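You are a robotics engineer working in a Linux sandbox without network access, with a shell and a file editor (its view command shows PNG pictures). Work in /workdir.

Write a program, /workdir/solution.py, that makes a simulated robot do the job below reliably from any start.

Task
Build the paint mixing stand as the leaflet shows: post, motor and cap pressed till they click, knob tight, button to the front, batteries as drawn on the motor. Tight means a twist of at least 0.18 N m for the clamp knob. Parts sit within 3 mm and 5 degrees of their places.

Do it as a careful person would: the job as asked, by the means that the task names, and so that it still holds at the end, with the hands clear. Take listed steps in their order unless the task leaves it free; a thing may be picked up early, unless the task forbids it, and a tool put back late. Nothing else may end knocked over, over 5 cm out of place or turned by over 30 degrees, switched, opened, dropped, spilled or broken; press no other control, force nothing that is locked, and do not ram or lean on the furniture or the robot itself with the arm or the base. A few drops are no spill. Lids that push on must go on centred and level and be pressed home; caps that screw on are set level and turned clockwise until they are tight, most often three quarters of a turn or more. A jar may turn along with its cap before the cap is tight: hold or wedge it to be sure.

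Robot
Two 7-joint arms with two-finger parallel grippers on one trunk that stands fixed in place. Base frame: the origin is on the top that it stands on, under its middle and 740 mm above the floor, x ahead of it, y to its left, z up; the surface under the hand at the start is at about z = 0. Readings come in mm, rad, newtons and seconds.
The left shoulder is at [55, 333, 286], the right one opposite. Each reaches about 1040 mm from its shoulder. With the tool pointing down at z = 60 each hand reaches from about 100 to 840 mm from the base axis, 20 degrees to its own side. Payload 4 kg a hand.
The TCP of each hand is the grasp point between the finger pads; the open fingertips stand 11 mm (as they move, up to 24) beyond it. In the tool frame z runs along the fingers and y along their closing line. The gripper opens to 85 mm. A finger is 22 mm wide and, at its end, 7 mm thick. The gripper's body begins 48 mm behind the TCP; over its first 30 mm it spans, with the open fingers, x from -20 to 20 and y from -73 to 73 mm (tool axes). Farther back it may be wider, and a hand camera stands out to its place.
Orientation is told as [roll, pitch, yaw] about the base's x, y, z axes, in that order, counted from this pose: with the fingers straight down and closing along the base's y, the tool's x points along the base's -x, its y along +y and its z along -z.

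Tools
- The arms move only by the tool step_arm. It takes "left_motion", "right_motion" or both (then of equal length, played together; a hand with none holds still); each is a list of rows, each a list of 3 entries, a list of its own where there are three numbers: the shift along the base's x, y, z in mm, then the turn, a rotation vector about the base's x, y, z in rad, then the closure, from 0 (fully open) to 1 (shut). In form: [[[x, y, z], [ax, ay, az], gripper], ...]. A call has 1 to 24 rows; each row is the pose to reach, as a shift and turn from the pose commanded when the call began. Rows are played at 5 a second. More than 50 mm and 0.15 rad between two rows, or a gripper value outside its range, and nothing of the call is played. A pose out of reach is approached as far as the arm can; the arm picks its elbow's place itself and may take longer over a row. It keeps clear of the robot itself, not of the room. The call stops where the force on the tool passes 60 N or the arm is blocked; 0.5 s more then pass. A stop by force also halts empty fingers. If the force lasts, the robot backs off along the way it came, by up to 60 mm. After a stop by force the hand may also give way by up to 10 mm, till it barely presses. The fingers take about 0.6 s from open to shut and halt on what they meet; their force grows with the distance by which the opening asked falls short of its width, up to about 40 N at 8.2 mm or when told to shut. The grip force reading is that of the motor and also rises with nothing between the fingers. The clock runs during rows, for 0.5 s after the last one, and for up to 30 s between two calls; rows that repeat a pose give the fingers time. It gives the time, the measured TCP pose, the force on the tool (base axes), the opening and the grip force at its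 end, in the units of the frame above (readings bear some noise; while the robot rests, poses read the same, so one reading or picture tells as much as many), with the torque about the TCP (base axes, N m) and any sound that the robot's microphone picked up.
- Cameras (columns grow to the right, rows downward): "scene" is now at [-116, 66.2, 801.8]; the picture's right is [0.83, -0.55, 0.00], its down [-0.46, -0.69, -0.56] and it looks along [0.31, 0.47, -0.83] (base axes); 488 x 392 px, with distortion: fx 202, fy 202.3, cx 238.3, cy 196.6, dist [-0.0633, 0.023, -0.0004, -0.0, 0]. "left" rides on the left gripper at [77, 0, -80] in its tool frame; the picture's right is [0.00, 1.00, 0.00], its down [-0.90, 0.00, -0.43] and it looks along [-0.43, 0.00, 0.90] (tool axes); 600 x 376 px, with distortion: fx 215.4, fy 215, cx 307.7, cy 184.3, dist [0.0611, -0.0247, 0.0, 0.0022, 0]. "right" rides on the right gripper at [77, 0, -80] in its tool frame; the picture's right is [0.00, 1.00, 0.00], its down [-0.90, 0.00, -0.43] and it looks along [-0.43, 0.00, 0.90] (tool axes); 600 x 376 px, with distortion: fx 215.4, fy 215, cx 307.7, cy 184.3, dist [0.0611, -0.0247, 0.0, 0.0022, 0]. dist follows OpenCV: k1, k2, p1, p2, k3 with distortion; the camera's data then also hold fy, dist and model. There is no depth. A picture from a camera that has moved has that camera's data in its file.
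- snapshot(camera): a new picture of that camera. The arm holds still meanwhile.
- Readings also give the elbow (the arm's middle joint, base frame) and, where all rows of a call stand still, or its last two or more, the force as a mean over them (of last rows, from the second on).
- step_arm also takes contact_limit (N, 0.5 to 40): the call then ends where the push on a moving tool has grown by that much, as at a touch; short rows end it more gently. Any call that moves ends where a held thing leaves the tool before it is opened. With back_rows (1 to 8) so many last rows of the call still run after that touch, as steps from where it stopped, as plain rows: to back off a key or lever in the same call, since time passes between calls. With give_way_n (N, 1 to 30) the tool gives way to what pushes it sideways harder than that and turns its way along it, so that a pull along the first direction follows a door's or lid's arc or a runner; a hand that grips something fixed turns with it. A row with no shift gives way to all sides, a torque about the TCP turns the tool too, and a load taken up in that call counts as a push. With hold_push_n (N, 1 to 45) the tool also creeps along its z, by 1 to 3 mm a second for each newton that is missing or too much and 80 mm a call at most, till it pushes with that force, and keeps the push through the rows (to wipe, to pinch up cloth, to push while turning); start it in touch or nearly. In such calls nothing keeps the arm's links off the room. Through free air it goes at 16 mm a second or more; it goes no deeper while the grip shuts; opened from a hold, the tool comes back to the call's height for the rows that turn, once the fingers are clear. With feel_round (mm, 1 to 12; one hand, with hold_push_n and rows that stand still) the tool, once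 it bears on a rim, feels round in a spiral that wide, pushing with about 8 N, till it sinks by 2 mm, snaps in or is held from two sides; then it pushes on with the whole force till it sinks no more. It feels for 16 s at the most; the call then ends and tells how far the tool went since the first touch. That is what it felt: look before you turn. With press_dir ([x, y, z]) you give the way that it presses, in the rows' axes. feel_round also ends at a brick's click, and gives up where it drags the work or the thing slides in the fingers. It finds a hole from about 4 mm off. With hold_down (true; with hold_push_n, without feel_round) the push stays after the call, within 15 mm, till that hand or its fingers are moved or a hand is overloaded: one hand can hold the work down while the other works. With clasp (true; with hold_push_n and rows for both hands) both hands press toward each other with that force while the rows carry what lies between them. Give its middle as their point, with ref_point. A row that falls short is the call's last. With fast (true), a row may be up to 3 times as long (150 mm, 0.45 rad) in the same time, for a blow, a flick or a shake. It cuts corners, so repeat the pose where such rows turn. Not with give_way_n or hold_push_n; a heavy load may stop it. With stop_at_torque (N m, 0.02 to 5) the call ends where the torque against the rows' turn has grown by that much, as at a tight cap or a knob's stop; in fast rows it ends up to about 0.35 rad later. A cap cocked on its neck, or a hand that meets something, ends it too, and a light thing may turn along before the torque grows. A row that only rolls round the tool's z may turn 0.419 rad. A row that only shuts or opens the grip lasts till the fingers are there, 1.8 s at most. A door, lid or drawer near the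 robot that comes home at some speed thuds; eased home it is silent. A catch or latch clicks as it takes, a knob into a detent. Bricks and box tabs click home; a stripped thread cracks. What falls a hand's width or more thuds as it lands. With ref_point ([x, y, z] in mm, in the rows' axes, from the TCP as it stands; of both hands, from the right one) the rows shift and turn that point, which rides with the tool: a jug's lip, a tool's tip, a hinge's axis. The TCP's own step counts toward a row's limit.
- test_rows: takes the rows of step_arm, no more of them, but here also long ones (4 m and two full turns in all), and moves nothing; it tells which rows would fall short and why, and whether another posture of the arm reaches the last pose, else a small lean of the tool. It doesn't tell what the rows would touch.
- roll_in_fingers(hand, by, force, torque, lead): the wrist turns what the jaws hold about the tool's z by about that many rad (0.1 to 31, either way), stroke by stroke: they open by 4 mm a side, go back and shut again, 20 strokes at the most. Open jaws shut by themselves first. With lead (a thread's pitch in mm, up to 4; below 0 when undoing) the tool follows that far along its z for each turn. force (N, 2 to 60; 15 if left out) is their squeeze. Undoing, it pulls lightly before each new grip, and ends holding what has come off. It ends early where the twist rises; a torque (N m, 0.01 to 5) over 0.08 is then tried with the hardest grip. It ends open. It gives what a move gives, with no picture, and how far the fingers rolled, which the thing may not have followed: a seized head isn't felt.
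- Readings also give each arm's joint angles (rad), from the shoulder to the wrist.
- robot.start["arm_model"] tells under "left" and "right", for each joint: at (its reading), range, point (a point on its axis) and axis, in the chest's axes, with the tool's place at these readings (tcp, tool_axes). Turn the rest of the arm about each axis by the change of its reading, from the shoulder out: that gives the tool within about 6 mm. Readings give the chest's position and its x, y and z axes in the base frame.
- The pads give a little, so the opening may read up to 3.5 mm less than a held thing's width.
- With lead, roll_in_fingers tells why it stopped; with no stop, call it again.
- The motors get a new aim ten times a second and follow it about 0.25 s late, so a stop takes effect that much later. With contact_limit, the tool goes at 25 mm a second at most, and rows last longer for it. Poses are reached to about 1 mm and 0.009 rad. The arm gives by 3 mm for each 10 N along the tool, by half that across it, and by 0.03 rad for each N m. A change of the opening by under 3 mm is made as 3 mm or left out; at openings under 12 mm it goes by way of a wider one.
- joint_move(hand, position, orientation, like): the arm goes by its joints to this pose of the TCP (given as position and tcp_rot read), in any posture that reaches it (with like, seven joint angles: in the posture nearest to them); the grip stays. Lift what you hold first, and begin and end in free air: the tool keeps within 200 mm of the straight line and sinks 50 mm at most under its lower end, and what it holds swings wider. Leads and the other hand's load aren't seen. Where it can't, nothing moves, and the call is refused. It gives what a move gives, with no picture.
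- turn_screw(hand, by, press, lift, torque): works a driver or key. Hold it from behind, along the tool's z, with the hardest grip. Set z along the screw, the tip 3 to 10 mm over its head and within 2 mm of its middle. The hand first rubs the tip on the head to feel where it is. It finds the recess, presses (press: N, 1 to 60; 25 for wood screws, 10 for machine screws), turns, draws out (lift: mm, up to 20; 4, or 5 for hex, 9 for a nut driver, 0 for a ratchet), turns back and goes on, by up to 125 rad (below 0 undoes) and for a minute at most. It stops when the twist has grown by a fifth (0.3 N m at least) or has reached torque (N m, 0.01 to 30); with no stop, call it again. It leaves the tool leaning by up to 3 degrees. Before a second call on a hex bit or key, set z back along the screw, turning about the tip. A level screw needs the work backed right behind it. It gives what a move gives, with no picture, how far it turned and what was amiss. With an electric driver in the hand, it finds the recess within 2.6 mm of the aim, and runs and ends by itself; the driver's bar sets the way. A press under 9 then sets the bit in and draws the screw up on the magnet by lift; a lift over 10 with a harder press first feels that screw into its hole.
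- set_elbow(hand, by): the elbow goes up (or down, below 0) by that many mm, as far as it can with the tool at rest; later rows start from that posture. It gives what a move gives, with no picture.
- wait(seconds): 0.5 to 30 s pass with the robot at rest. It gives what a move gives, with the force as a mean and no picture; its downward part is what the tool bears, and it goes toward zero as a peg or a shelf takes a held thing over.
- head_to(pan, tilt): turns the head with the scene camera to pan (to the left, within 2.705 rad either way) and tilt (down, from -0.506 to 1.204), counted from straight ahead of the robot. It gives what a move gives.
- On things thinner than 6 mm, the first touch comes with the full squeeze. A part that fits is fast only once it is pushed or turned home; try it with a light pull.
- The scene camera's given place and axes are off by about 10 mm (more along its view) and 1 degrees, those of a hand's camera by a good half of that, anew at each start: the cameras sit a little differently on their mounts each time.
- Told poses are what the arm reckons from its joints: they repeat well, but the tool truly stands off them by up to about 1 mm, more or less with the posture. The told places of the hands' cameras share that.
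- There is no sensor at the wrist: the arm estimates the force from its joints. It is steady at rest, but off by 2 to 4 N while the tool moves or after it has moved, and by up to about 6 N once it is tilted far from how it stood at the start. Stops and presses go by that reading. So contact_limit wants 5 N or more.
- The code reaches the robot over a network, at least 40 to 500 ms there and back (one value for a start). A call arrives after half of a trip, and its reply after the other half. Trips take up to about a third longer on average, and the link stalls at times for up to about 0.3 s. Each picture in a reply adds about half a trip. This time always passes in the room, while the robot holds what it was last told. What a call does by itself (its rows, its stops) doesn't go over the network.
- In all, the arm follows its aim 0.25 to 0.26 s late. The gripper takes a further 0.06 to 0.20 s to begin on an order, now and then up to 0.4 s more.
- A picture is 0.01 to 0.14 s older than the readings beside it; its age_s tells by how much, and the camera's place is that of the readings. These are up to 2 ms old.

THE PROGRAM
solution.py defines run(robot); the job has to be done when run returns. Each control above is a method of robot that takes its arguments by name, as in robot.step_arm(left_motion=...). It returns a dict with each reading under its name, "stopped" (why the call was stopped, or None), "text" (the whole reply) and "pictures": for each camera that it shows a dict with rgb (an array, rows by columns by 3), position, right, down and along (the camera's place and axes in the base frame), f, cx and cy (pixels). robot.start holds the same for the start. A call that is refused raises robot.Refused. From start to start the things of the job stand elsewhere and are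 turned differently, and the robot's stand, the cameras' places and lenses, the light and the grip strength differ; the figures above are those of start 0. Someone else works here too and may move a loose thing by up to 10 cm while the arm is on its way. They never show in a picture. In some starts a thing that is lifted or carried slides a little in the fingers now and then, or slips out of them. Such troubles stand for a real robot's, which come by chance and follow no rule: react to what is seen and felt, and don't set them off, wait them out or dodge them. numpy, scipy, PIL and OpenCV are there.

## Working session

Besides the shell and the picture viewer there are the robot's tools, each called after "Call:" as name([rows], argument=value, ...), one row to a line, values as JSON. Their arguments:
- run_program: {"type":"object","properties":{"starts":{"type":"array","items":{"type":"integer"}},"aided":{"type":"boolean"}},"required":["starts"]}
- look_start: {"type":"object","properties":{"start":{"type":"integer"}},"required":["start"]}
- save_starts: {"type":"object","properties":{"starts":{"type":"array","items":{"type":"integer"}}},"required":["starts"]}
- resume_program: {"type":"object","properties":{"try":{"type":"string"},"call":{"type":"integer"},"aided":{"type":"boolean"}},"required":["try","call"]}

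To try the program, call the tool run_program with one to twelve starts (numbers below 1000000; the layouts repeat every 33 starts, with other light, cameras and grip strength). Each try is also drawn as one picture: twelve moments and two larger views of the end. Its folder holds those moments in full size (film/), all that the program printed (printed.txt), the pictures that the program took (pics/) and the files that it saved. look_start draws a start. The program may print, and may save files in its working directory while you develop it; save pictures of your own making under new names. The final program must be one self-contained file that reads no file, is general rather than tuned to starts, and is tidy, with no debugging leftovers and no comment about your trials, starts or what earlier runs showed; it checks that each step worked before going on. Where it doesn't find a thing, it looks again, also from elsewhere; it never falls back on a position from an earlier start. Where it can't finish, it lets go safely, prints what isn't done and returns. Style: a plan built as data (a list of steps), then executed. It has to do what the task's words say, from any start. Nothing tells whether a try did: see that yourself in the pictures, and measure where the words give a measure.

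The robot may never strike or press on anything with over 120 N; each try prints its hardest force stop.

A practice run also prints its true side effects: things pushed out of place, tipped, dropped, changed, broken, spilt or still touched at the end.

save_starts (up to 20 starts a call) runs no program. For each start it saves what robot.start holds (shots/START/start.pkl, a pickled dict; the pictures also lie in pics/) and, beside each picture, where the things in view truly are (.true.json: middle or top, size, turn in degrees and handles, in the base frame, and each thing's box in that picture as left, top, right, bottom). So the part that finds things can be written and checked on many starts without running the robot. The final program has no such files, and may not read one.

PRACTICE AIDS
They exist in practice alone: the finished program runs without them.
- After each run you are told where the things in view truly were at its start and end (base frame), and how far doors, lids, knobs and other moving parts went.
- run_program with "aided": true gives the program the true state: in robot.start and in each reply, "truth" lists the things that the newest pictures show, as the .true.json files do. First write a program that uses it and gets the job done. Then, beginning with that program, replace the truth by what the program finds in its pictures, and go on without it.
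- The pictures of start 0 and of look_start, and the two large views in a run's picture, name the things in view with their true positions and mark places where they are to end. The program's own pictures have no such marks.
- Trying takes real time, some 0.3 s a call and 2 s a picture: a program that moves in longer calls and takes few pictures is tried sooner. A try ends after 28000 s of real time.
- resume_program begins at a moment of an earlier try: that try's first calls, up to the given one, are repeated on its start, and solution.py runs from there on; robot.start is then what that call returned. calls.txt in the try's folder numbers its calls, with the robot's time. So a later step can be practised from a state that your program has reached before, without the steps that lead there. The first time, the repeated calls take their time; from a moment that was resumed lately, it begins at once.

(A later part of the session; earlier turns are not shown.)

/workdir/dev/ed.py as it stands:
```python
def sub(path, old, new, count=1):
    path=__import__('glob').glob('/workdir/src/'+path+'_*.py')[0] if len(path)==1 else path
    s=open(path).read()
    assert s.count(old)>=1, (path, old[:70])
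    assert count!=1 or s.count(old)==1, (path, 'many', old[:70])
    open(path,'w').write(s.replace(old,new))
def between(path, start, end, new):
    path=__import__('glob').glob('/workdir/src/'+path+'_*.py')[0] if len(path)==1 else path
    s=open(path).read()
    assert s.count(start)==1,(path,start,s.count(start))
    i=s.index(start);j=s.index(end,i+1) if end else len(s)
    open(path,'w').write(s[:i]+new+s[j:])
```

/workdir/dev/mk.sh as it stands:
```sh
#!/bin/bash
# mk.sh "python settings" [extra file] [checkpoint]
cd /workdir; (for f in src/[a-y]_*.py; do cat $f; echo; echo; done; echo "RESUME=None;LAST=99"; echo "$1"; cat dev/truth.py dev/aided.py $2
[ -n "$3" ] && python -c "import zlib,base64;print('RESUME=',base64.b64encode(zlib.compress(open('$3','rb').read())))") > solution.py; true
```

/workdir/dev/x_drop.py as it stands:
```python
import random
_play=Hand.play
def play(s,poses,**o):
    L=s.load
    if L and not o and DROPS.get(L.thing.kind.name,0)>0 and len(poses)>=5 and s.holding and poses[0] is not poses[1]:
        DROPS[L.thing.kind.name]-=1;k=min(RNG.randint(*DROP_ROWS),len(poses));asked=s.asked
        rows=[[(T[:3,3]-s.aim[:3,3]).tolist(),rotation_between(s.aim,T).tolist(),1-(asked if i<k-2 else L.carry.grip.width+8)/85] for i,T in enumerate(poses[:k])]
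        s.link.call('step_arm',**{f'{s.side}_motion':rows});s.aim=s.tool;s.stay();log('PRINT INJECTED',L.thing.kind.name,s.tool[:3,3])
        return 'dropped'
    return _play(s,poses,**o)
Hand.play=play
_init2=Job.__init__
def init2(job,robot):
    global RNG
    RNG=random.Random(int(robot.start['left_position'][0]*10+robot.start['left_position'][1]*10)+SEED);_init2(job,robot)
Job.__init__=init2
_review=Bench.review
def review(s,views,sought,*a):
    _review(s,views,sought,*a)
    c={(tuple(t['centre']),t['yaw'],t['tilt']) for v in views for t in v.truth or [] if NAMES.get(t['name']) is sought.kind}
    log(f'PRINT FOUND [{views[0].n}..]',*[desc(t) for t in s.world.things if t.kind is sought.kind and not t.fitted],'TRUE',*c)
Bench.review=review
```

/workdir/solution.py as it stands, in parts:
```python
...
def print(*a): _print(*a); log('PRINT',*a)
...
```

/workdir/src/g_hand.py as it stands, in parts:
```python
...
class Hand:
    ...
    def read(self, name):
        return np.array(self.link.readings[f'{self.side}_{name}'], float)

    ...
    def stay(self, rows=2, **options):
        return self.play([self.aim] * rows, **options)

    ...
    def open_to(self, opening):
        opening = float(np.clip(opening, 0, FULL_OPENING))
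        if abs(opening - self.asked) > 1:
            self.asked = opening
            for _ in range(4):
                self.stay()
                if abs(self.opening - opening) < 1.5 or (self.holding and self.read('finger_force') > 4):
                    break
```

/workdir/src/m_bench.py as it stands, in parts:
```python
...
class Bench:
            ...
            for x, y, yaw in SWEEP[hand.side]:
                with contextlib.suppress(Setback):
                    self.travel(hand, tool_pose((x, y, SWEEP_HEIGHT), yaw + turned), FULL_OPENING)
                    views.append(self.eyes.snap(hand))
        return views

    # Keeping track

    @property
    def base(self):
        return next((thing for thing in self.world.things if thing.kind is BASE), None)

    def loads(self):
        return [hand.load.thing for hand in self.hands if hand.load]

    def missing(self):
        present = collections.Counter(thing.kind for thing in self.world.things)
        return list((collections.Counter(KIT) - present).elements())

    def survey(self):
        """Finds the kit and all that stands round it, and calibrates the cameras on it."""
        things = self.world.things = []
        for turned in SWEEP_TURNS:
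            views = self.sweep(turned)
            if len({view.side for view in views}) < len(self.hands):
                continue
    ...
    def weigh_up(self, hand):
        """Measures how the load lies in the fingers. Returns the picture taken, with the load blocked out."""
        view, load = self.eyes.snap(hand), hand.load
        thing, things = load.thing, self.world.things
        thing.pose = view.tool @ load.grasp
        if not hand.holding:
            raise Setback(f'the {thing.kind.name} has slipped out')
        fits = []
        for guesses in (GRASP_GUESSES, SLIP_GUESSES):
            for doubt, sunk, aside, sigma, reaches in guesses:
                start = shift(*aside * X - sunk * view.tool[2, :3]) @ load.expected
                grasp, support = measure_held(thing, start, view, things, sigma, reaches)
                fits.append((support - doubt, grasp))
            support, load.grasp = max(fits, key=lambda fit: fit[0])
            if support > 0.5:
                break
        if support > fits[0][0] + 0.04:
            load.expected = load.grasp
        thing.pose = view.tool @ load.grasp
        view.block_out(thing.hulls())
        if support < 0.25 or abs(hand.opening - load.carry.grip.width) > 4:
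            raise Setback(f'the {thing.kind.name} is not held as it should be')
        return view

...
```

```bash
cd /workdir && cp -r src /tmp/src_bak6 && python - <<'E'
exec(open('dev/ed.py').read())
sub('g', '''    @property
    def holding(self):
        return self.opening > self.asked + 1
''', '''    @property
    def squeezing(self):
        return self.opening > self.asked + 1 or (self.opening > 3 and self.read('finger_force') > 2)

    def holds(self):
        """Whether something is between the fingers; a reading that says not is taken again."""
        if not self.squeezing:
            self.stay(3)
        return self.squeezing
''')
sub('g', "(self.holding and self.read('finger_force') > 4)", "(self.opening > opening + 1 and self.read('finger_force') > 4)")
import re
for f in ('src/m_bench.py','src/n_fitting.py'):
    s=open(f).read().replace('hand.holding','hand.holds()')
    open(f,'w').write(s)
E
grep -n "holds()\|holding" src/* dev/aided.py dev/truth.py dev/x_drop.py dev/fake.py; cat dev/aided.py; cat src/c_parts.py
```

```text
src/m_bench.py:239:        if not hand.holds():
src/m_bench.py:273:            if abs(hand.opening - grip.width) > 4 or not hand.holds():
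src/m_bench.py:305:        if not hand.holds():
src/m_bench.py:343:            if hand.load and hand.holds():
src/n_fitting.py:38:        if not self.hand.holds():
src/n_fitting.py:143:        if hand.load and hand.holds():
dev/x_drop.py:5:    if L and not o and DROPS.get(L.thing.kind.name,0)>0 and len(poses)>=5 and s.holding and poses[0] is not poses[1]:
import pickle, os, traceback, sys, time, zlib, base64
np.set_printoptions(suppress=True,linewidth=200,precision=1)
LOG=open('log.txt','w')
_print=print
def log(*a): _print(*a,file=LOG,flush=True)
def print(*a): _print(*a); log('PRINT',*a)
_call=Link.call
def call(self,control,**a):
    self.n=getattr(self,'n',0)+1
    try: r=_call(self,control,**a)
    except Setback as e: log('REFUSED',e); raise
    side=a.get('hand') or a.get('camera') or ('left' if 'left_motion' in a else 'right')
    opt={k:v for k,v in a.items() if 'motion' not in k and k not in('hand','camera','press_dir','position','orientation','like')}
    rows=a.get(side+'_motion')
    extra=[t[:(24 if 'force on the tool changed' in t else 260)] for t in r['text'].split('\n') if t and not t.startswith(('time','left_','right_','chest','head','truth')) and 'joints allow' not in t]
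    if control!='snapshot':
        l=self.readings
        log(f"#{self.n} t{l['time']:.0f} {control[:5]} {side[0]} {len(rows) if rows else ''} {opt or ''}",np.array(l[side+'_position']),np.round(np.degrees(l[side+'_tcp_rot']),1),'F',np.array(l[side+'_ft_force']),'w',l[side+'_width'],l[side+'_finger_force'],*extra)
    return r
Link.call=call
SHOTS=open('shots.bin','wb');NSHOT=[0]
_snap=Eyes.snap
def snap(s,hand):
    v=_snap(s,hand);r=s.link.readings;d=dict(r['pictures'][hand.side]);d['hand']=hand.side
    d['tag']=f"{s.link.n} {sys._getframe(1).f_code.co_name}"; d['tools']={h.side:h.tool for h in s.hands}; d['widths']={h.side:h.opening for h in s.hands}; d['joints']={h.side:h.joints for h in s.hands}
    d['truth']=v.truth=r.get('truth'); d['load']=hand.load and (hand.load.thing.kind.name,hand.load.grasp,hand.load.expected);d['mounts']=dict(s.mounts);d['tables']=dict(s.tables)
    d['things']=[(t.kind.name,t.pose.copy(),t.fitted) for t in JOB.world.things];v.n=NSHOT[0];NSHOT[0]+=1
    d['rgb']=cv2.imencode('.png',d['rgb'])[1]
    pickle.dump(d,SHOTS);SHOTS.flush(); return v
Eyes.snap=snap
def true_of(view,thing):
    c=[t for t in view.truth or [] if NAMES.get(t['name']) is thing.kind]
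    if not c: return ''
    t=min(c,key=lambda t:np.linalg.norm(t['centre']-thing.middle));return f"TRUE {t['centre']} {t['yaw']} {t['tilt']} {t['foot_top_z'][0]}"
REC=[]
def recorded(f,pick):
    def g(*a,**k):
        r=f(*a,**k);REC.append(pick(r));return r
    return g
measure=recorded(measure,lambda r:f'{r[1]:.2f}/{r[2]:.0f}');measure_held=recorded(measure_held,lambda r:f'{r[1]:.2f}');measure_stand=recorded(measure_stand,lambda r:f'{r[1]:.2f}')
def wrap(cls,name,after):
    f=getattr(cls,name)
    def g(s,*a,**k):
        r=None;n=len(REC)
        try:
            r=f(s,*a,**k);return r
        finally:
            try: after(s,r,[x for x in REC[n:] if x],*a,**k)
            except Exception as e: log('LOGERR',name,repr(e))
    setattr(cls,name,g)
def desc(t): return f"{t.kind.name} {t.middle} y{heading(t.pose):.1f} l{lean(t.pose):.1f}"
wrap(Bench,'confirm',lambda s,r,rec,t,v:log(f'  [{v.n}] SEE',desc(t),*rec[:2],*(['2nd',max(rec[2:])] if rec[2:] else []),true_of(v,t)))
def _held(s,v,rec,h):
    L=h.load;d=L.grasp@L.carry.grip.tool
    log(f'  [{NSHOT[0]-1}] HELD',desc(L.thing),*rec[:5],*(['2nd',max(rec[5:])] if rec[5:] else []),'slid',d[:3,3],np.degrees(Rotation.from_matrix(d[:3,:3]).as_rotvec()),true_of(v,L.thing) if v else '')
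wrap(Bench,'weigh_up',_held)
def _world(s,*a,**k): log('WORLD',*[desc(t)+' |' for t in s.world.things],'cpu',int(time.process_time()))
wrap(Bench,'survey',lambda s,*a:(_world(s),log('MOUNTS',*[np.r_[T[:3,3],np.degrees(Rotation.from_matrix(T[:3,:3]).as_rotvec())] for T in s.eyes.mounts.values()])));wrap(Bench,'search',_world)
for nm in('enter','hold_on'):
    wrap(Fitting,nm,lambda s,r,rec,nm=nm:log(f'  {nm} {s.step.name} proud {s.proud:.1f} off',(s.hand.tool@s.load.grasp)[:2,3]-s.goal[:2,3]))
_bare=bareness
def bareness(t,views,things):
    b=_bare(t,views,things)
    if b>0.2: log(f'  [{views[-1].n}] BARE {t.kind.name} {b:.2f}')
    return b
_bg=best_guise
def best_guise(thing,views,*a,**k):
    r=_bg(thing,views,*a,**k)
    if sys._getframe(2).f_code.co_name=='height_over_seat':
        pv=thing.joint.pivot;log(f'  [{views[-1].n}] SITS {thing.kind.name} {r[1]:.2f}/{r[2]:.0f}',apply(r[0],pv)-apply(thing.pose,pv),np.degrees(rotation_between(thing.pose,r[0])),true_of(views[-1],thing))
    return r
def _stand(s,r,rec,views):
    out=[]
    for t in s.world.things:
        c=[x for v in views for x in v.truth or [] if NAMES.get(x['name']) is t.kind]
        if t.fitted and t.kind in (BASE,POST,ARM,MOTOR):
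            if c: out+=[t.kind.name,np.r_[t.middle[:2]-c[-1]['centre'][:2],(heading(t.pose)-c[-1]['yaw']+45)%90-45],f"l{lean(t.pose):.1f}/{c[-1]['tilt']}"]
            else: out+=[t.kind.name,t.middle[:2],f'y{heading(t.pose):.1f} l{lean(t.pose):.1f}']
    log(f'  [{views[-1].n}] STAND',len(views),*rec,*out)
wrap(Bench,'confirm_stand',_stand)
_plan=plan_carries
def plan_carries(hands,world,thing,target,later=None,shunned=()):
    t0=time.process_time();c=_plan(hands,world,thing,target,later,shunned)
    log('PLAN',thing.kind.name,'early' if later else '',*[f"{x.hand.side[0]}{180-lean(x.pick.tool):.0f}/{180-lean(x.place.tool):.0f}:{x.merit:.1f}" for x in c],'%.0fs'%(time.process_time()-t0));return c
wrap(Job,'read_label',lambda s,r,rec,st:log('LABEL',{k:int(v[2,2]) for k,v in s.ways_up.items()}))
KINDS={k.name:k for k in [*NAMES.values(),LEAFLET]}
_perform=Job.perform
def perform(job,step):
    if step.name in job.built: return True
    if PLAN.index(step)>=LAST if False else [s.name for s in PLAN].index(step.name)>=LAST: return False
    st=dict(n=job.link.n,things=[(t.kind.name,t.pose,t.fitted) for t in job.world.things],built={k:job.world.things.index(t) for k,t in job.built.items()},clutter=(job.world.clutter.heights,job.world.clutter.bare),asked=[h.asked for h in job.hands],model=job.link.readings['arm_model'],mounts=job.eyes.mounts,tables=job.eyes.tables,ways=job.ways_up)
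    pickle.dump(st,open(f"ck_{step.name.replace(' ','_')}.pkl",'wb')); log('CHECKPOINT',step.name,job.link.n,'cpu',int(time.process_time()))
    return _perform(job,step)
Job.perform=perform
_init=Job.__init__
def init(job,robot):
    global JOB
    JOB=job
    if RESUME:
        st=pickle.loads(zlib.decompress(base64.b64decode(RESUME))); robot.start['arm_model']=st['model']
    _init(job,robot)
    if RESUME:
        job.link.n=st['n']; job.world=World([Thing(KINDS[k],T,f) for k,T,f in st['things']],Clutter(*st['clutter']))
        job.built={k:job.world.things[i] for k,i in st['built'].items()}
        for sp in PLAN:
            if sp.name in job.built:
                w=st['ways'].get(sp.name,UPRIGHT);job.built[sp.name].joint=Joint(job.built[sp.parent],sp.seat@w,apply(inverse(w),sp.pivot),sp.play)
        if 'knob' in job.built: job.built['arm'].joint.play=CLAMPED_PLAY
        for h,a in zip(job.hands,st['asked']): h.asked=a
        job.eyes.mounts,job.eyes.tables,job.eyes.margin,job.ways_up=st['mounts'],st['tables'],1.5,st['ways'];job.survey=lambda:None
Job.__init__=init
_run=run
def run(robot):
    try: _run(robot)
    except Exception: traceback.print_exc(file=sys.stdout)
    log('END cpu',int(time.process_time()),'rss',__import__('resource').getrusage(0).ru_maxrss//1024)
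# ----------------------------------------------------------------------------
# The kit: each part in its own frame, z up from its foot, the front towards -y
# ----------------------------------------------------------------------------

@dataclass(eq=False)
class Grip:
    """Where the tool stands, in a part's frame, to hold it across a width."""
    tool: np.ndarray
    width: float
    fits: bool
    cost: float


def grips(width, point, depth, yaws, pitches, fits_up_to=180, cost=0.0):
    """Grips that reach depth past a point, from above or pitched about the closing line.

    Those pitched by fits_up_to degrees at most are good for fitting the part, the others only for moving it."""
    return [Grip(shift(*point) @ turn(Z, yaw) @ turn(Y, pitch) @ pose(axes=TOOL_DOWN)
                 @ shift(z=depth - 8 * abs(math.sin(math.radians(2 * pitch))) - fingertip(width)),
                 width, abs(pitch) <= fits_up_to, cost)
            for yaw in yaws for pitch in pitches]


def end_grips(width, floor, pitches, past=math.inf, fits=True, cost=0.0, T=np.eye(4)):
    """Grips on a round end: the fingers come down to z = floor and reach so far past the axis at most."""
    found = []
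    for pitch in pitches:
        cos, sin = math.cos(math.radians(pitch)), abs(math.sin(math.radians(pitch)))
        short = max(min(11 * cos, 4.5 * cos / max(sin, 0.01)), 22 * cos - past)
        tip = shift(np.sign(pitch) * (short - 11 * cos), 0, floor + 11 * sin)
        found.append(Grip(T @ tip @ turn(Y, pitch) @ pose(axes=TOOL_DOWN) @ shift(z=-fingertip(width)), width, fits, cost))
    return found


def both_ways(*pitches):
    return sorted({sign * pitch for pitch in pitches for sign in (1, -1)})


@dataclass(eq=False)
class Kind:
    """A kind of part. Its twin is a turn that keeps its outline but changes the colour in its telltale.

    The twin of a hollow part has its dark mouth at the other end.
    It is laid out in one of its rests; after a fall it may also lie in one of its odd rests.
    Its guises are the shapes in which it may show at one pose: a knurled part is handled as a round one."""
    name: str
    shape: Shape
    solids: list
    rests: list = field(default_factory=lambda: [np.eye(4)])
    symmetry: int = 1
    grips: list = field(default_factory=list)
    squeeze: float = 20.0
    level: bool = False
    twin: np.ndarray = None
    telltale: Solid = None
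    mouth: np.ndarray = None
    guises: list = None
    odd_rests: list = field(default_factory=list)

    def __post_init__(self):
        self.guises = self.guises or [self.shape]
        self.spins = np.array([turn(Z, 360 * k / self.symmetry) for k in range(self.symmetry)])
        self.skin = np.concatenate([solid.skin(7) for solid in self.solids])
        self.cloud = Cloud(self.skin, np.zeros(len(self.skin)))
        self.middle = (self.skin.min(0) + self.skin.max(0)) / 2
        self.radius = float(np.linalg.norm(self.skin - self.middle, axis=1).max())
        self.rests = [self.on_table(rest) for rest in self.rests + self.odd_rests]
        self.grips = [grip for grip in self.grips if self.room_in(grip) > 0.5]

    def on_table(self, R):
        """The part turned by R, its middle over the origin and its lowest point at z = 0."""
        x, y, _ = apply(R, self.middle)
        return shift(-x, -y, -apply(R, self.shape.triangles)[..., 2].min()) @ R

    def room_in(self, grip):
        """How far the part stays from all of the gripper but its pads."""
        _, links, body = gripper(round(grip.width))
        return distance_to(links + body, apply(inverse(grip.tool), self.skin)).min()


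ROUND = 24
UPRIGHT, END_OVER_END = np.eye(4), shift(z=50) @ turn(X, 180)


def base_kind():
    shape = Shape().loft(slab(183, 109.6, 1, 17.9, 2.8), 'slate')
    shape.loft([rectangle(32.5, 32.5, 18, -60), rectangle(32.5, 32.5, 47.8, -60), rectangle(20.6, 20.6, 47.8, -60),
                rectangle(20.6, 20.6, 18.1, -60)], 'slate', bottom=False, top=False, plain=(3,))
    shape.loft([circle(61.9, 18, 40), circle(61.9, 25.8, 40), circle(53.5, 25.8, 40), circle(53.5, 18.1, 40)],
               'slate', bottom=False, top=False)
    kind = Kind('base', shape, [Solid(185, 112, 0, 18), Solid(33, 33, 18, 48, x=-60), rod(61, 18, 26, x=40)])
    kind.rests = [UPRIGHT]
    return kind


def post_kind():
    sizes = [(17, 0), (19.95, 1.2), (19.95, 99.9), (32.1, 105.7), (32.1, 109.8), (14.25, 109.8), (14.25, 121), (11, 123.2)]
    shape = Shape().loft([rectangle(side, side, z) for side, z in sizes], 'steel', plain=(0,))
    shape.loft([circle(5.7, 123.2, sides=12), circle(5.7, 136, sides=12)], 'steel', bottom=False)
    solids = [Solid(20, 20, 0, 106), Solid(32.2, 32.2, 103, 110), Solid(14.4, 14.4, 110, 123), rod(6, 123, 136)]
    return Kind('post', shape, solids, [UPRIGHT, turn(X, 86.7)], 4,
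                grips(14.4, (0, 0, 116), 4.5, [0], [0]) + grips(14.4, (0, 0, 116), 4.5, [0], both_ways(12, 24), cost=0.4)
                + grips(20, (0, 0, 70), 12, [0], both_ways(45, 57, 70), cost=0.5)
                + grips(20, (0, 0, 78), 8.5, [0], both_ways(80, 90, 105, 120), cost=0.5))


def beaker_kind():
    shape = Shape().loft([circle(49.6, 0), circle(58.2, 78.2), circle(56, 78.2), circle(51, 35)],
                         'green', top=False, plain=(2, 3))
    shape.add_face(circle(51, 35), 'paint')
    return Kind('beaker', shape, [rod(55, 0, 40), rod(58.7, 40, 78)], [UPRIGHT], ROUND,
                grips(57.2, (0, 0, 64), 12, [0], both_ways(0, 15, 30, 45)), squeeze=2.6, level=True)


def arm_kind():
    shape = Shape().loft([rectangle(140.2, 41.2, 0), rectangle(140.2, 41.2, 14.1)], 'slate')
    shape.outline(rectangle(15.1, 15.1, 14.1, -50.5), Z).outline(rectangle(15.1, 15.1, 0, -50.5), -Z)
    shape.loft([circle(27, 14.1, 49.5), circle(27, 20.3, 49.5)], 'slate', bottom=False)
    shape.outline(circle(17.5, 20.3, 49.5), Z).outline(circle(17.5, 0, 49.5), -Z)
    holds = [grip for x in (0, -18, 18, -36, 36, -54, 54) for grip in grips(
        41.7, (x, 0, 7), 4.3, [0, 180], both_ways(0, 15, 30, 45), 180 if -20 < x < 20 else -1, abs(x) / 40)]
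    holds += [grip for x in (0, -30, 30) for grip in grips(41.7, (x, 0, 7), -2, [0, 180], both_ways(135), fits_up_to=0)]
    return Kind('arm', shape, [Solid(140, 41.5, 0, 14.3), rod(27, 14.3, 20.5, x=49.5)], [UPRIGHT], 1, holds,
                odd_rests=[turn(Y, -3.3) @ turn(X, 180), turn(Y, 90), turn(Y, -90)])


def knob_kind():
    def shape(lobes):
        foot = Shape().loft([circle(25.5, 0), circle(25.5, 5.7)], 'black', top=False, plain=(1,))
        sizes = ((30.4, 5.7), (30.4, 16), (28.9, 17.3), (25.4, 17.9))
        return foot.loft([hexalobe(diameter, lobes, z) for diameter, z in sizes], 'black')

    holds = end_grips(30.2, 6.5, [0]) + end_grips(30.2, 3, both_ways(15, 30, 45), 13, fits=False)
    holds += end_grips(30.2, 3, both_ways(0, 22, 45), 13, fits=False, T=shift(z=19) @ turn(X, 180))
    holds += grips(30.2, (0, 0, 11), 9, [0], both_ways(90), fits_up_to=0)
    return Kind('knob', shape(0), [rod(31, 0, 19)], [UPRIGHT], ROUND, holds, odd_rests=[turn(X, 180), turn(X, 90)],
                guises=[Shape().join(shape(0.72), turn(Z, yaw)) for yaw in range(0, 60, 12)])


def whisk_kind():
    shape = Shape().loft([circle(22.9, 117.9), circle(22.9, 130.3), circle(21, 131.3)], 'white')
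    shape.loft([circle(5, 131.3, sides=12), circle(5, 141.5, sides=12)], 'steel', bottom=False, plain=(0,))
    shape.loft([circle(diameter, z, sides=12) for diameter, z in ((9.1, 42), (9.1, 48.5), (5, 48.5), (5, 117.9))],
               'white', top=False, plain=(2, 3))
    return Kind('whisk', shape, [rod(14, 0, 118), rod(23, 118, 131), rod(6, 131, 142)], [turn(X, 88)], ROUND,
                end_grips(23, 120.5, [0]) + end_grips(23, 119.7, both_ways(12, 24))
                + end_grips(23, 119.5, both_ways(45, 57), 9.7, cost=0.5)
                + grips(23, (0, 0, 124), 9.5, [0], both_ways(90), fits_up_to=0)
                + grips(23, (0, 0, 122), 11, [0], both_ways(115), fits_up_to=0))


def motor_kind():
    shape = Shape().loft([circle(36.1, 0), circle(36.4, 33.3), squircle(40.8, 27.2, 63.9, 8)], 'white',
                         top=False, plain=(1, 2)).outline(circle(27.7, 0), -Z)
    shape.loft([rectangle(41.7, 25.7, 63.9), rectangle(41.7, 25.7, 93.1)], 'slate')
    shape.loft([rectangle(36.2, 20.2, 93.1), rectangle(36.2, 20.2, 102.1)], 'slate', bottom=False)
    front = turn(X, 90)
    shape.add_face(apply(front, rectangle(36.6, 25.4, 13.5, y=79.4)), 'print')
    shape.join(Shape().loft([circle(11.5, z, y=47.5, sides=12) for z in (15, 19)], 'orange', bottom=False, plain=(0,)), front)
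    solids = [rod(36, 0, 40), Solid(40, 33, 40, 64, corner=12), Solid(42, 26, 64, 94), Solid(37.4, 22, 94, 102)]
    holds = (grips(42, (0, 0, 80), 10, [90, -90], both_ways(0, 15, 30), fits_up_to=0)
             + grips(42, (0, 0, 77), 11, [90, -90], both_ways(45, 57, 70), fits_up_to=0)
             + grips(42, (0, 0, 77), 7, [90, -90], both_ways(85, 100, 115, 130), fits_up_to=0)
             + grips(26, (0, 0, 80), 10, [0, 180], both_ways(45, 60, 90, 120), fits_up_to=0, cost=0.3)
             + grips(36.2, (0, 0, 17), 12, [0, 90, 180, -90], both_ways(70, 95, 120, 145), fits_up_to=0, cost=0.3))
    return Kind('motor', shape, solids, [UPRIGHT, turn(X, 99.2), turn(X, 93) @ turn(Z, 180)], 1, holds,
                twin=turn(Z, 180), telltale=Solid(30, 2, 69, 90, y=13),
                odd_rests=[turn(X, 87.5) @ turn(Z, side) for side in (90, -90)])


def battery_kind():
    shape = Shape().loft([circle(13.5, z, sides=16) for z in (0, 34.1, 47.8)], ['teal', 'red'], False, False)
    shape.add_face(circle(13.5, 0, sides=16)[::-1], 'steel')
    shape.add_face(circle(13.5, 47.8, sides=16), 'steel')
    holds = grips(13.7, (0, 0, 25), 5.3, [0], both_ways(90), fits_up_to=0)
    for T in (UPRIGHT, END_OVER_END):
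        holds += end_grips(13.7, 40, both_ways(0, 15), T=T) + end_grips(13.7, 39.5, both_ways(28), cost=0.4, T=T)
        holds += end_grips(13.7, 30, both_ways(15, 30), fits=False, T=T)
        holds += end_grips(13.7, 22, both_ways(45, 60), 5.3, fits=False, T=T)
    return Kind('battery', shape, [rod(13.8, 0, 50)], [UPRIGHT, turn(X, 90)], ROUND, holds,
                twin=END_OVER_END, telltale=rod(15, 36, 45), odd_rests=[turn(X, 180)])


def cap_kind():
    sizes = ((36.8, 20.6, 21), (36.8, 20.6, 0), (42.1, 25.7, 0), (42.1, 25.7, 24))
    shape = Shape().loft([rectangle(*size) for size in sizes], 'slate')
    holds = []
    for width, yaw, cost in ((26, 0, 0.0), (42, 90, 0.2)):
        holds += grips(width, (0, 0, 15), 7, [yaw], both_ways(0, 15, 30), fits_up_to=0, cost=cost)
        holds += grips(width, (0, 0, 12), 9, [yaw], both_ways(45, 135), fits_up_to=0, cost=cost)
        holds += grips(width, (0, 0, 12), 6, [yaw], both_ways(90) + [180], fits_up_to=0, cost=cost)
    return Kind('cap', shape, [Solid(42, 26, 0, 24.5)], [UPRIGHT], 2, holds,
                twin=shift(z=24) @ turn(X, 180), mouth=np.concatenate([rectangle(24 * k, 14 * k, 0) for k in (0.3, 0.6, 1)]),
                odd_rests=[turn(X, 180), turn(X, 90), turn(Y, 90)])


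def holder_kind():
    shape = Shape().loft([rectangle(140, 60, 0), rectangle(140, 60, 23.2)], 'wood')
    shape.loft([circle(28.2, 23.2, 47.1), circle(28.2, 147.5, 47.1)], 'white', bottom=False)
    return Kind('holder', shape, [Solid(140, 60, 0, 23.6), rod(28, 23.6, 148, x=47)])


def leaflet_kind():
    board = shift(y=-96.3) @ turn(X, 60)
    shape = Shape().outline(apply(board, rectangle(421.5, 305.6, 0, y=152.8)), board[:3, 2])
    shape.add_face(apply(board, rectangle(421.5, 20, 0, y=10)), 'white')
    shape.add_face(apply(board, rectangle(421.5, 285.6, 0, y=162.8)), 'print')
    return Kind('leaflet', shape, [Solid(421, 306, -5, 0, y=153, T=board), Solid(421, 193, 0, 5),
                                   Solid(300, 150, -70, 0, y=125, T=board)])


BASE, POST, BEAKER, ARM, KNOB = base_kind(), post_kind(), beaker_kind(), arm_kind(), knob_kind()
WHISK, MOTOR, BATTERY, CAP, HOLDER = whisk_kind(), motor_kind(), battery_kind(), cap_kind(), holder_kind()
LEAFLET = leaflet_kind()

IN_HOLDER = {WHISK: [shift(47.1, 0, 30)], BATTERY: [shift(x, 0, 6) @ END_OVER_END for x in (-5, -47)]}
```

```bash
cd /workdir && sed -i 's/s\.holding/s.squeezing/' dev/x_drop.py && sed -n 80,145p src/g_hand.py && dev/mk.sh "" && python -c "import ast;ast.parse(open('solution.py').read());print('ok')" && python -c "
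import os;os.chdir('/tmp');exec(open('/workdir/solution.py').read());print('loaded')"
```

```text
        return self.read('joint angles')

    @property
    def opening(self):
        return float(self.read('width'))

    @property
    def squeezing(self):
        return self.opening > self.asked + 1 or (self.opening > 3 and self.read('finger_force') > 2)

    def holds(self):
        """Whether something is between the fingers; a reading that says not is taken again."""
        if not self.squeezing:
            self.stay(3)
        return self.squeezing

    def command(self, control, **arguments):
        """A control that moves this hand in a way of its own."""
        reply = self.link.call(control, hand=self.side, **arguments)
        self.aim = self.tool
        return reply

    def play(self, poses, **options):
        """One call through the poses. Returns why it stopped early, or None."""
        closure = 1 - self.asked / FULL_OPENING
        rows = [[(T[:3, 3] - self.aim[:3, 3]).tolist(), rotation_between(self.aim, T).tolist(), closure] for T in poses]
        stopped = self.link.call('step_arm', **{f'{self.side}_motion': rows}, **options)['stopped']
        astray = stopped or 'hold_push_n' in options or gap(poses[-1], self.tool)[0] > 2.5
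        self.aim = self.tool if astray else blend(poses[-1], self.tool, 0.3)
        return stopped

    def follow(self, legs, pace=1.0, **options):
        """Goes along the legs. Returns why it stopped early, or None."""
        calls = [[]]
        for run in (run for leg in legs for run in paced(leg, pace)):
            if len(calls[-1]) + len(run) > CALL_ROWS:
                calls.append([])
            calls[-1] += run
        for poses in filter(None, calls):
            stopped = self.play(poses, **options)
            if stopped:
                return stopped
        return None

    def go(self, goal, pace=1.0, **options):
        return self.follow([line(self.aim, goal)], pace, **options)

    def stay(self, rows=2, **options):
        return self.play([self.aim] * rows, **options)

    def press(self, force, rows, **options):
        """Pushes straight down for a while."""
        return self.stay(rows, hold_push_n=force, press_dir=[0.0, 0.0, -1.0], **options)

    def open_to(self, opening):
        opening = float(np.clip(opening, 0, FULL_OPENING))
        if abs(opening - self.asked) > 1:
            self.asked = opening
            for _ in range(4):
                self.stay()
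                if abs(self.opening - opening) < 1.5 or (self.opening > opening + 1 and self.read('finger_force') > 4):
                    break
ok
loaded
```

Call:
run_program(starts=[54,56,59,60,61,62], aided=true)

```text
start 54: the program ran to its end; ended at 880 s after 380 calls; force stops 0; side effects: none; picture: runs/025_start54/film.png
truly, at the start (base frame, mm): green mixing beaker middle [160.0, 37.0, 39.0], turned -59.0 degrees; mixer arm middle [104.0, 207.0, 10.0], turned -10.0 degrees; long whisk middle [348.0, -111.0, 101.0], turned -96.0 degrees; red-tipped battery middle [237.0, -203.0, 25.0], turned 14.0 degrees; red-tipped battery middle [353.0, -59.0, 31.0], turned -96.0 degrees; square post middle [367.0, 364.0, 14.0], turned 56.0 degrees; clamp knob middle [359.0, 277.0, 10.0], turned -46.0 degrees; mixer motor middle [241.0, 303.0, 19.0], turned 78.0 degrees; battery cap middle [129.0, -52.0, 12.0], turned -46.0 degrees; mixer leaflet middle [568.0, 183.0, 133.0], turned -91.0 degrees; whisk holder middle [353.0, -64.0, 74.0], turned -96.0 degrees; mixer stand base middle [295.0, 124.0, 24.0], turned -90.0 degrees; orange spinner arm middle [335.0, -240.0, 13.0], turned 0.0 degrees; blue spinner arm middle [335.0, -305.0, 13.0], turned 0.0 degrees; canvas peg middle [185.0, -240.0, 15.0], turned -90.0 degrees
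truly, at the end (base frame, mm): green mixing beaker middle [295.0, 86.0, 57.0], turned -69.0 degrees; mixer arm middle [294.0, 135.0, 138.0], turned -91.0 degrees; square post middle [295.0, 185.0, 86.0], turned -90.0 degrees; clamp knob middle [295.0, 185.0, 152.0], turned -68.0 degrees; mixer motor middle [292.0, 85.0, 194.0], turned -91.0 degrees; battery cap middle [293.0, 85.0, 249.0], turned -91.0 degrees; square canvas middle [345.0, -665.0, 43.0], turned -90.0 degrees; canvas rest middle [345.0, -665.0, 18.0], turned -90.0 degrees; slotted hub middle [200.0, -525.0, 15.0], turned -90.0 degrees; spinner base middle [310.0, -440.0, 40.0], turned -90.0 degrees; spinner leaflet middle [569.0, -440.0, 133.0], turned -90.0 degrees; thumb nut middle [185.0, -440.0, 7.0], turned -90.0 degrees
The paint mixing stand is built.

start 56: the program ran to its end; ended at 963 s after 350 calls; force stops 0; side effects: none; picture: runs/025_start56/film.png
truly, at the start (base frame, mm): green mixing beaker middle [44.0, -100.0, 39.0], turned 83.0 degrees; mixer arm middle [31.0, 190.0, 10.0], turned -122.0 degrees; long whisk middle [270.0, -120.0, 101.0], turned -86.0 degrees; red-tipped battery middle [267.0, -68.0, 31.0], turned -86.0 degrees; square post middle [345.0, 241.0, 68.0], turned -70.0 degrees; clamp knob middle [265.0, 339.0, 10.0], turned -52.0 degrees; mixer motor middle [163.0, 280.0, 51.0], turned -77.0 degrees; battery cap middle [129.0, -119.0, 12.0], turned -140.0 degrees; mixer leaflet middle [497.0, 20.0, 133.0], turned -87.0 degrees; whisk holder middle [267.0, -73.0, 74.0], turned -86.0 degrees; orange spinner arm middle [285.0, -240.0, 13.0], turned 0.0 degrees; blue spinner arm middle [285.0, -305.0, 13.0], turned 0.0 degrees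; spinner leaflet middle [519.0, -440.0, 133.0], turned -90.0 degrees; mixer stand base middle [245.0, 125.0, 24.0], turned -90.0 degrees; canvas peg middle [135.0, -240.0, 15.0], turned -90.0 degrees; canvas peg middle [135.0, -295.0, 15.0], turned -90.0 degrees
truly, at the end (base frame, mm): green mixing beaker middle [246.0, 85.0, 57.0], turned 126.0 degrees; mixer arm middle [245.0, 135.0, 138.0], turned -90.0 degrees; long whisk middle [245.0, 85.0, 101.0], turned -78.0 degrees; square post middle [245.0, 185.0, 86.0], turned -90.0 degrees; clamp knob middle [245.0, 185.0, 152.0], turned -40.0 degrees; mixer motor middle [244.0, 85.0, 194.0], turned -90.0 degrees; battery cap middle [245.0, 85.0, 249.0], turned -90.0 degrees; square canvas middle [295.0, -665.0, 43.0], turned -90.0 degrees; canvas rest middle [295.0, -665.0, 18.0], turned -90.0 degrees; spinner leaflet middle [519.0, -440.0, 133.0], turned -90.0 degrees; spinner base middle [260.0, -440.0, 40.0], turned -90.0 degrees; slotted hub middle [150.0, -525.0, 15.0], turned -90.0 degrees
The paint mixing stand is built.

start 59: the program ran to its end; ended at 1837 s after 830 calls; force stops 0; side effects: none; picture: runs/025_start59/film.png
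truly, at the start (base frame, mm): green mixing beaker middle [227.0, -40.0, 39.0], turned -8.0 degrees; mixer arm middle [116.0, 201.0, 10.0], turned -16.0 degrees; long whisk middle [331.0, -152.0, 101.0], turned -103.0 degrees; red-tipped battery middle [126.0, -20.0, 25.0], turned 140.0 degrees; red-tipped battery middle [342.0, -101.0, 31.0], turned -103.0 degrees; square post middle [386.0, 322.0, 14.0], turned 115.0 degrees; clamp knob middle [264.0, 304.0, 10.0], turned -79.0 degrees; mixer motor middle [204.0, 290.0, 51.0], turned -115.0 degrees; battery cap middle [220.0, -139.0, 12.0], turned 95.0 degrees; mixer leaflet middle [566.0, 129.0, 133.0], turned -90.0 degrees; spinner leaflet middle [569.0, -440.0, 133.0], turned -90.0 degrees; orange spinner arm middle [335.0, -240.0, 13.0], turned 0.0 degrees; blue spinner arm middle [335.0, -305.0, 13.0], turned 0.0 degrees; mixer stand base middle [295.0, 124.0, 24.0], turned -90.0 degrees; whisk holder middle [341.0, -106.0, 74.0], turned -103.0 degrees; spinner base middle [310.0, -440.0, 40.0], turned -90.0 degrees
truly, at the end (base frame, mm): green mixing beaker middle [295.0, 86.0, 57.0], turned 1.0 degrees; mixer arm middle [294.0, 135.0, 128.0], turned -86.0 degrees; long whisk middle [331.0, -152.0, 101.0], turned -103.0 degrees; red-tipped battery middle [126.0, -20.0, 25.0], turned 140.0 degrees; red-tipped battery middle [342.0, -101.0, 31.0], turned -103.0 degrees; square post middle [295.0, 185.0, 86.0], turned -90.0 degrees; clamp knob middle [264.0, 304.0, 10.0], turned -79.0 degrees; mixer motor middle [204.0, 290.0, 51.0], turned -115.0 degrees; battery cap middle [220.0, -139.0, 12.0], turned 95.0 degrees; square canvas middle [345.0, -665.0, 43.0], turned -90.0 degrees; canvas rest middle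 [345.0, -665.0, 18.0], turned -90.0 degrees; slotted hub middle [200.0, -525.0, 15.0], turned -90.0 degrees; spinner base middle [310.0, -440.0, 40.0], turned -90.0 degrees; spinner leaflet middle [569.0, -440.0, 133.0], turned -90.0 degrees; thumb nut middle [185.0, -440.0, 7.0], turned -90.0 degrees
arm: the arm stays 7.4 mm over its seat
arm: the arm does not find its way in
arm: a move was stopped: stopped in row 3 (right hand): the held thing left the tool; the commanded pose is now the measured one
arm: the arm has slipped out
arm: the arm is not to be seen
arm: the arm is not to be seen
arm: the arm is not to be seen
Not done: arm, knob, whisk, motor, left battery, right battery, cap

start 60: the program ran to its end; ended at 1587 s after 607 calls; force stops 0; side effects: none; picture: runs/025_start60/film.png
truly, at the start (base frame, mm): green mixing beaker middle [417.0, 17.0, 39.0], turned -99.0 degrees; mixer arm middle [92.0, 118.0, 10.0], turned 116.0 degrees; long whisk middle [338.0, -6.0, 101.0], turned -90.0 degrees; red-tipped battery middle [266.0, 14.0, 25.0], turned -103.0 degrees; red-tipped battery middle [338.0, 46.0, 31.0], turned -90.0 degrees; square post middle [425.0, 412.0, 14.0], turned 86.0 degrees; clamp knob middle [198.0, 391.0, 10.0], turned -123.0 degrees; mixer motor middle [317.0, 429.0, 19.0], turned -64.0 degrees; battery cap middle [198.0, 73.0, 12.0], turned -77.0 degrees; whisk holder middle [338.0, 41.0, 74.0], turned -90.0 degrees; mixer leaflet middle [573.0, 239.0, 133.0], turned -89.0 degrees; orange spinner arm middle [335.0, -140.0, 13.0], turned 0.0 degrees; mixer stand base middle [295.0, 224.0, 24.0], turned -90.0 degrees; blue spinner arm middle [335.0, -205.0, 13.0], turned 0.0 degrees; canvas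 peg middle [185.0, -140.0, 15.0], turned -90.0 degrees; canvas peg middle [185.0, -195.0, 15.0], turned -90.0 degrees
truly, at the end (base frame, mm): green mixing beaker middle [295.0, 186.0, 57.0], turned -88.0 degrees; mixer arm middle [294.0, 234.0, 138.0], turned -90.0 degrees; square post middle [294.0, 285.0, 86.0], turned -90.0 degrees; clamp knob middle [294.0, 285.0, 152.0], turned -111.0 degrees; mixer motor middle [293.0, 185.0, 194.0], turned -90.0 degrees; battery cap middle [294.0, 185.0, 249.0], turned -90.0 degrees; square canvas middle [345.0, -565.0, 43.0], turned -90.0 degrees; canvas rest middle [345.0, -565.0, 18.0], turned -90.0 degrees; slotted hub middle [200.0, -425.0, 15.0], turned -90.0 degrees
motor: a move was stopped: stopped in row 6 (left hand): the held thing left the tool; the commanded pose is now the measured one
motor: there is no way to bring the motor to its place
motor: there is no way to bring the motor to its place
The paint mixing stand is built.

start 61: the program ran to its end; ended at 1187 s after 408 calls; force stops 0; side effects: none; picture: runs/025_start61/film.png
truly, at the start (base frame, mm): green mixing beaker middle [132.0, 43.0, 39.0], turned 169.0 degrees; mixer arm middle [437.0, 268.0, 10.0], turned 91.0 degrees; long whisk middle [417.0, -103.0, 101.0], turned -64.0 degrees; red-tipped battery middle [62.0, 120.0, 25.0], turned 76.0 degrees; red-tipped battery middle [394.0, -56.0, 31.0], turned -64.0 degrees; square post middle [375.0, 328.0, 68.0], turned -94.0 degrees; clamp knob middle [198.0, 258.0, 10.0], turned -69.0 degrees; mixer motor middle [284.0, 296.0, 19.0], turned -126.0 degrees; battery cap middle [141.0, -98.0, 12.0], turned -93.0 degrees; whisk holder middle [396.0,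 -61.0, 74.0], turned -64.0 degrees; orange spinner arm middle [335.0, -240.0, 13.0], turned 0.0 degrees; mixer leaflet middle [569.0, 120.0, 133.0], turned -90.0 degrees; blue spinner arm middle [335.0, -305.0, 13.0], turned 0.0 degrees; mixer stand base middle [295.0, 124.0, 24.0], turned -90.0 degrees; spinner leaflet middle [569.0, -440.0, 133.0], turned -90.0 degrees; canvas peg middle [185.0, -240.0, 15.0], turned -90.0 degrees
truly, at the end (base frame, mm): green mixing beaker middle [295.0, 86.0, 57.0], turned 155.0 degrees; mixer arm middle [295.0, 135.0, 138.0], turned -90.0 degrees; square post middle [295.0, 185.0, 86.0], turned -90.0 degrees; clamp knob middle [295.0, 185.0, 152.0], turned -78.0 degrees; mixer motor middle [294.0, 85.0, 194.0], turned -91.0 degrees; battery cap middle [295.0, 85.0, 249.0], turned -90.0 degrees; square canvas middle [345.0, -665.0, 43.0], turned -90.0 degrees; canvas rest middle [345.0, -665.0, 18.0], turned -90.0 degrees; slotted hub middle [200.0, -525.0, 15.0], turned -90.0 degrees; spinner base middle [310.0, -440.0, 40.0], turned -90.0 degrees; spinner leaflet middle [569.0, -440.0, 133.0], turned -90.0 degrees; thumb nut middle [185.0, -440.0, 7.0], turned -90.0 degrees
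The paint mixing stand is built.

start 62: the program ran to its end; ended at 850 s after 332 calls; force stops 0; side effects: none; picture: runs/025_start62/film.png
truly, at the start (base frame, mm): green mixing beaker middle [391.0, -19.0, 39.0], turned 86.0 degrees; mixer arm middle [120.0, 19.0, 10.0], turned -98.0 degrees; long whisk middle [286.0, -158.0, 101.0], turned -95.0 degrees; red-tipped battery middle [208.0, -166.0, 25.0], turned 81.0 degrees; red-tipped battery middle [291.0, -107.0, 31.0], turned -95.0 degrees; square post middle [423.0, 294.0, 68.0], turned -76.0 degrees; clamp knob middle [354.0, 268.0, 10.0], turned -55.0 degrees; mixer motor middle [183.0, 296.0, 19.0], turned 68.0 degrees; battery cap middle [214.0, -110.0, 12.0], turned 106.0 degrees; mixer leaflet middle [569.0, 120.0, 133.0], turned -90.0 degrees; mixer stand base middle [295.0, 125.0, 24.0], turned -90.0 degrees; whisk holder middle [290.0, -112.0, 74.0], turned -95.0 degrees; orange spinner arm middle [335.0, -240.0, 13.0], turned 0.0 degrees; blue spinner arm middle [335.0, -305.0, 13.0], turned 0.0 degrees; spinner leaflet middle [569.0, -440.0, 133.0], turned -90.0 degrees; canvas peg middle [185.0, -240.0, 15.0], turned -90.0 degrees
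truly, at the end (base frame, mm): green mixing beaker middle [295.0, 85.0, 57.0], turned 108.0 degrees; mixer arm middle [295.0, 135.0, 138.0], turned -90.0 degrees; long whisk middle [295.0, 86.0, 101.0], turned -58.0 degrees; square post middle [295.0, 185.0, 86.0], turned -90.0 degrees; clamp knob middle [295.0, 185.0, 152.0], turned -80.0 degrees; mixer motor middle [294.0, 85.0, 194.0], turned -90.0 degrees; battery cap middle [295.0, 85.0, 249.0], turned 90.0 degrees; square canvas middle [345.0, -665.0, 43.0], turned -90.0 degrees; canvas rest middle [345.0, -665.0, 18.0], turned -90.0 degrees; slotted hub middle [200.0, -525.0, 15.0], turned -90.0 degrees; spinner base middle [310.0, -440.0, 40.0], turned -90.0 degrees; spinner leaflet middle [569.0, -440.0, 133.0], turned -90.0 degrees; thumb nut middle [185.0, -440.0, 7.0], turned -90.0 degrees
The paint mixing stand is built.
```

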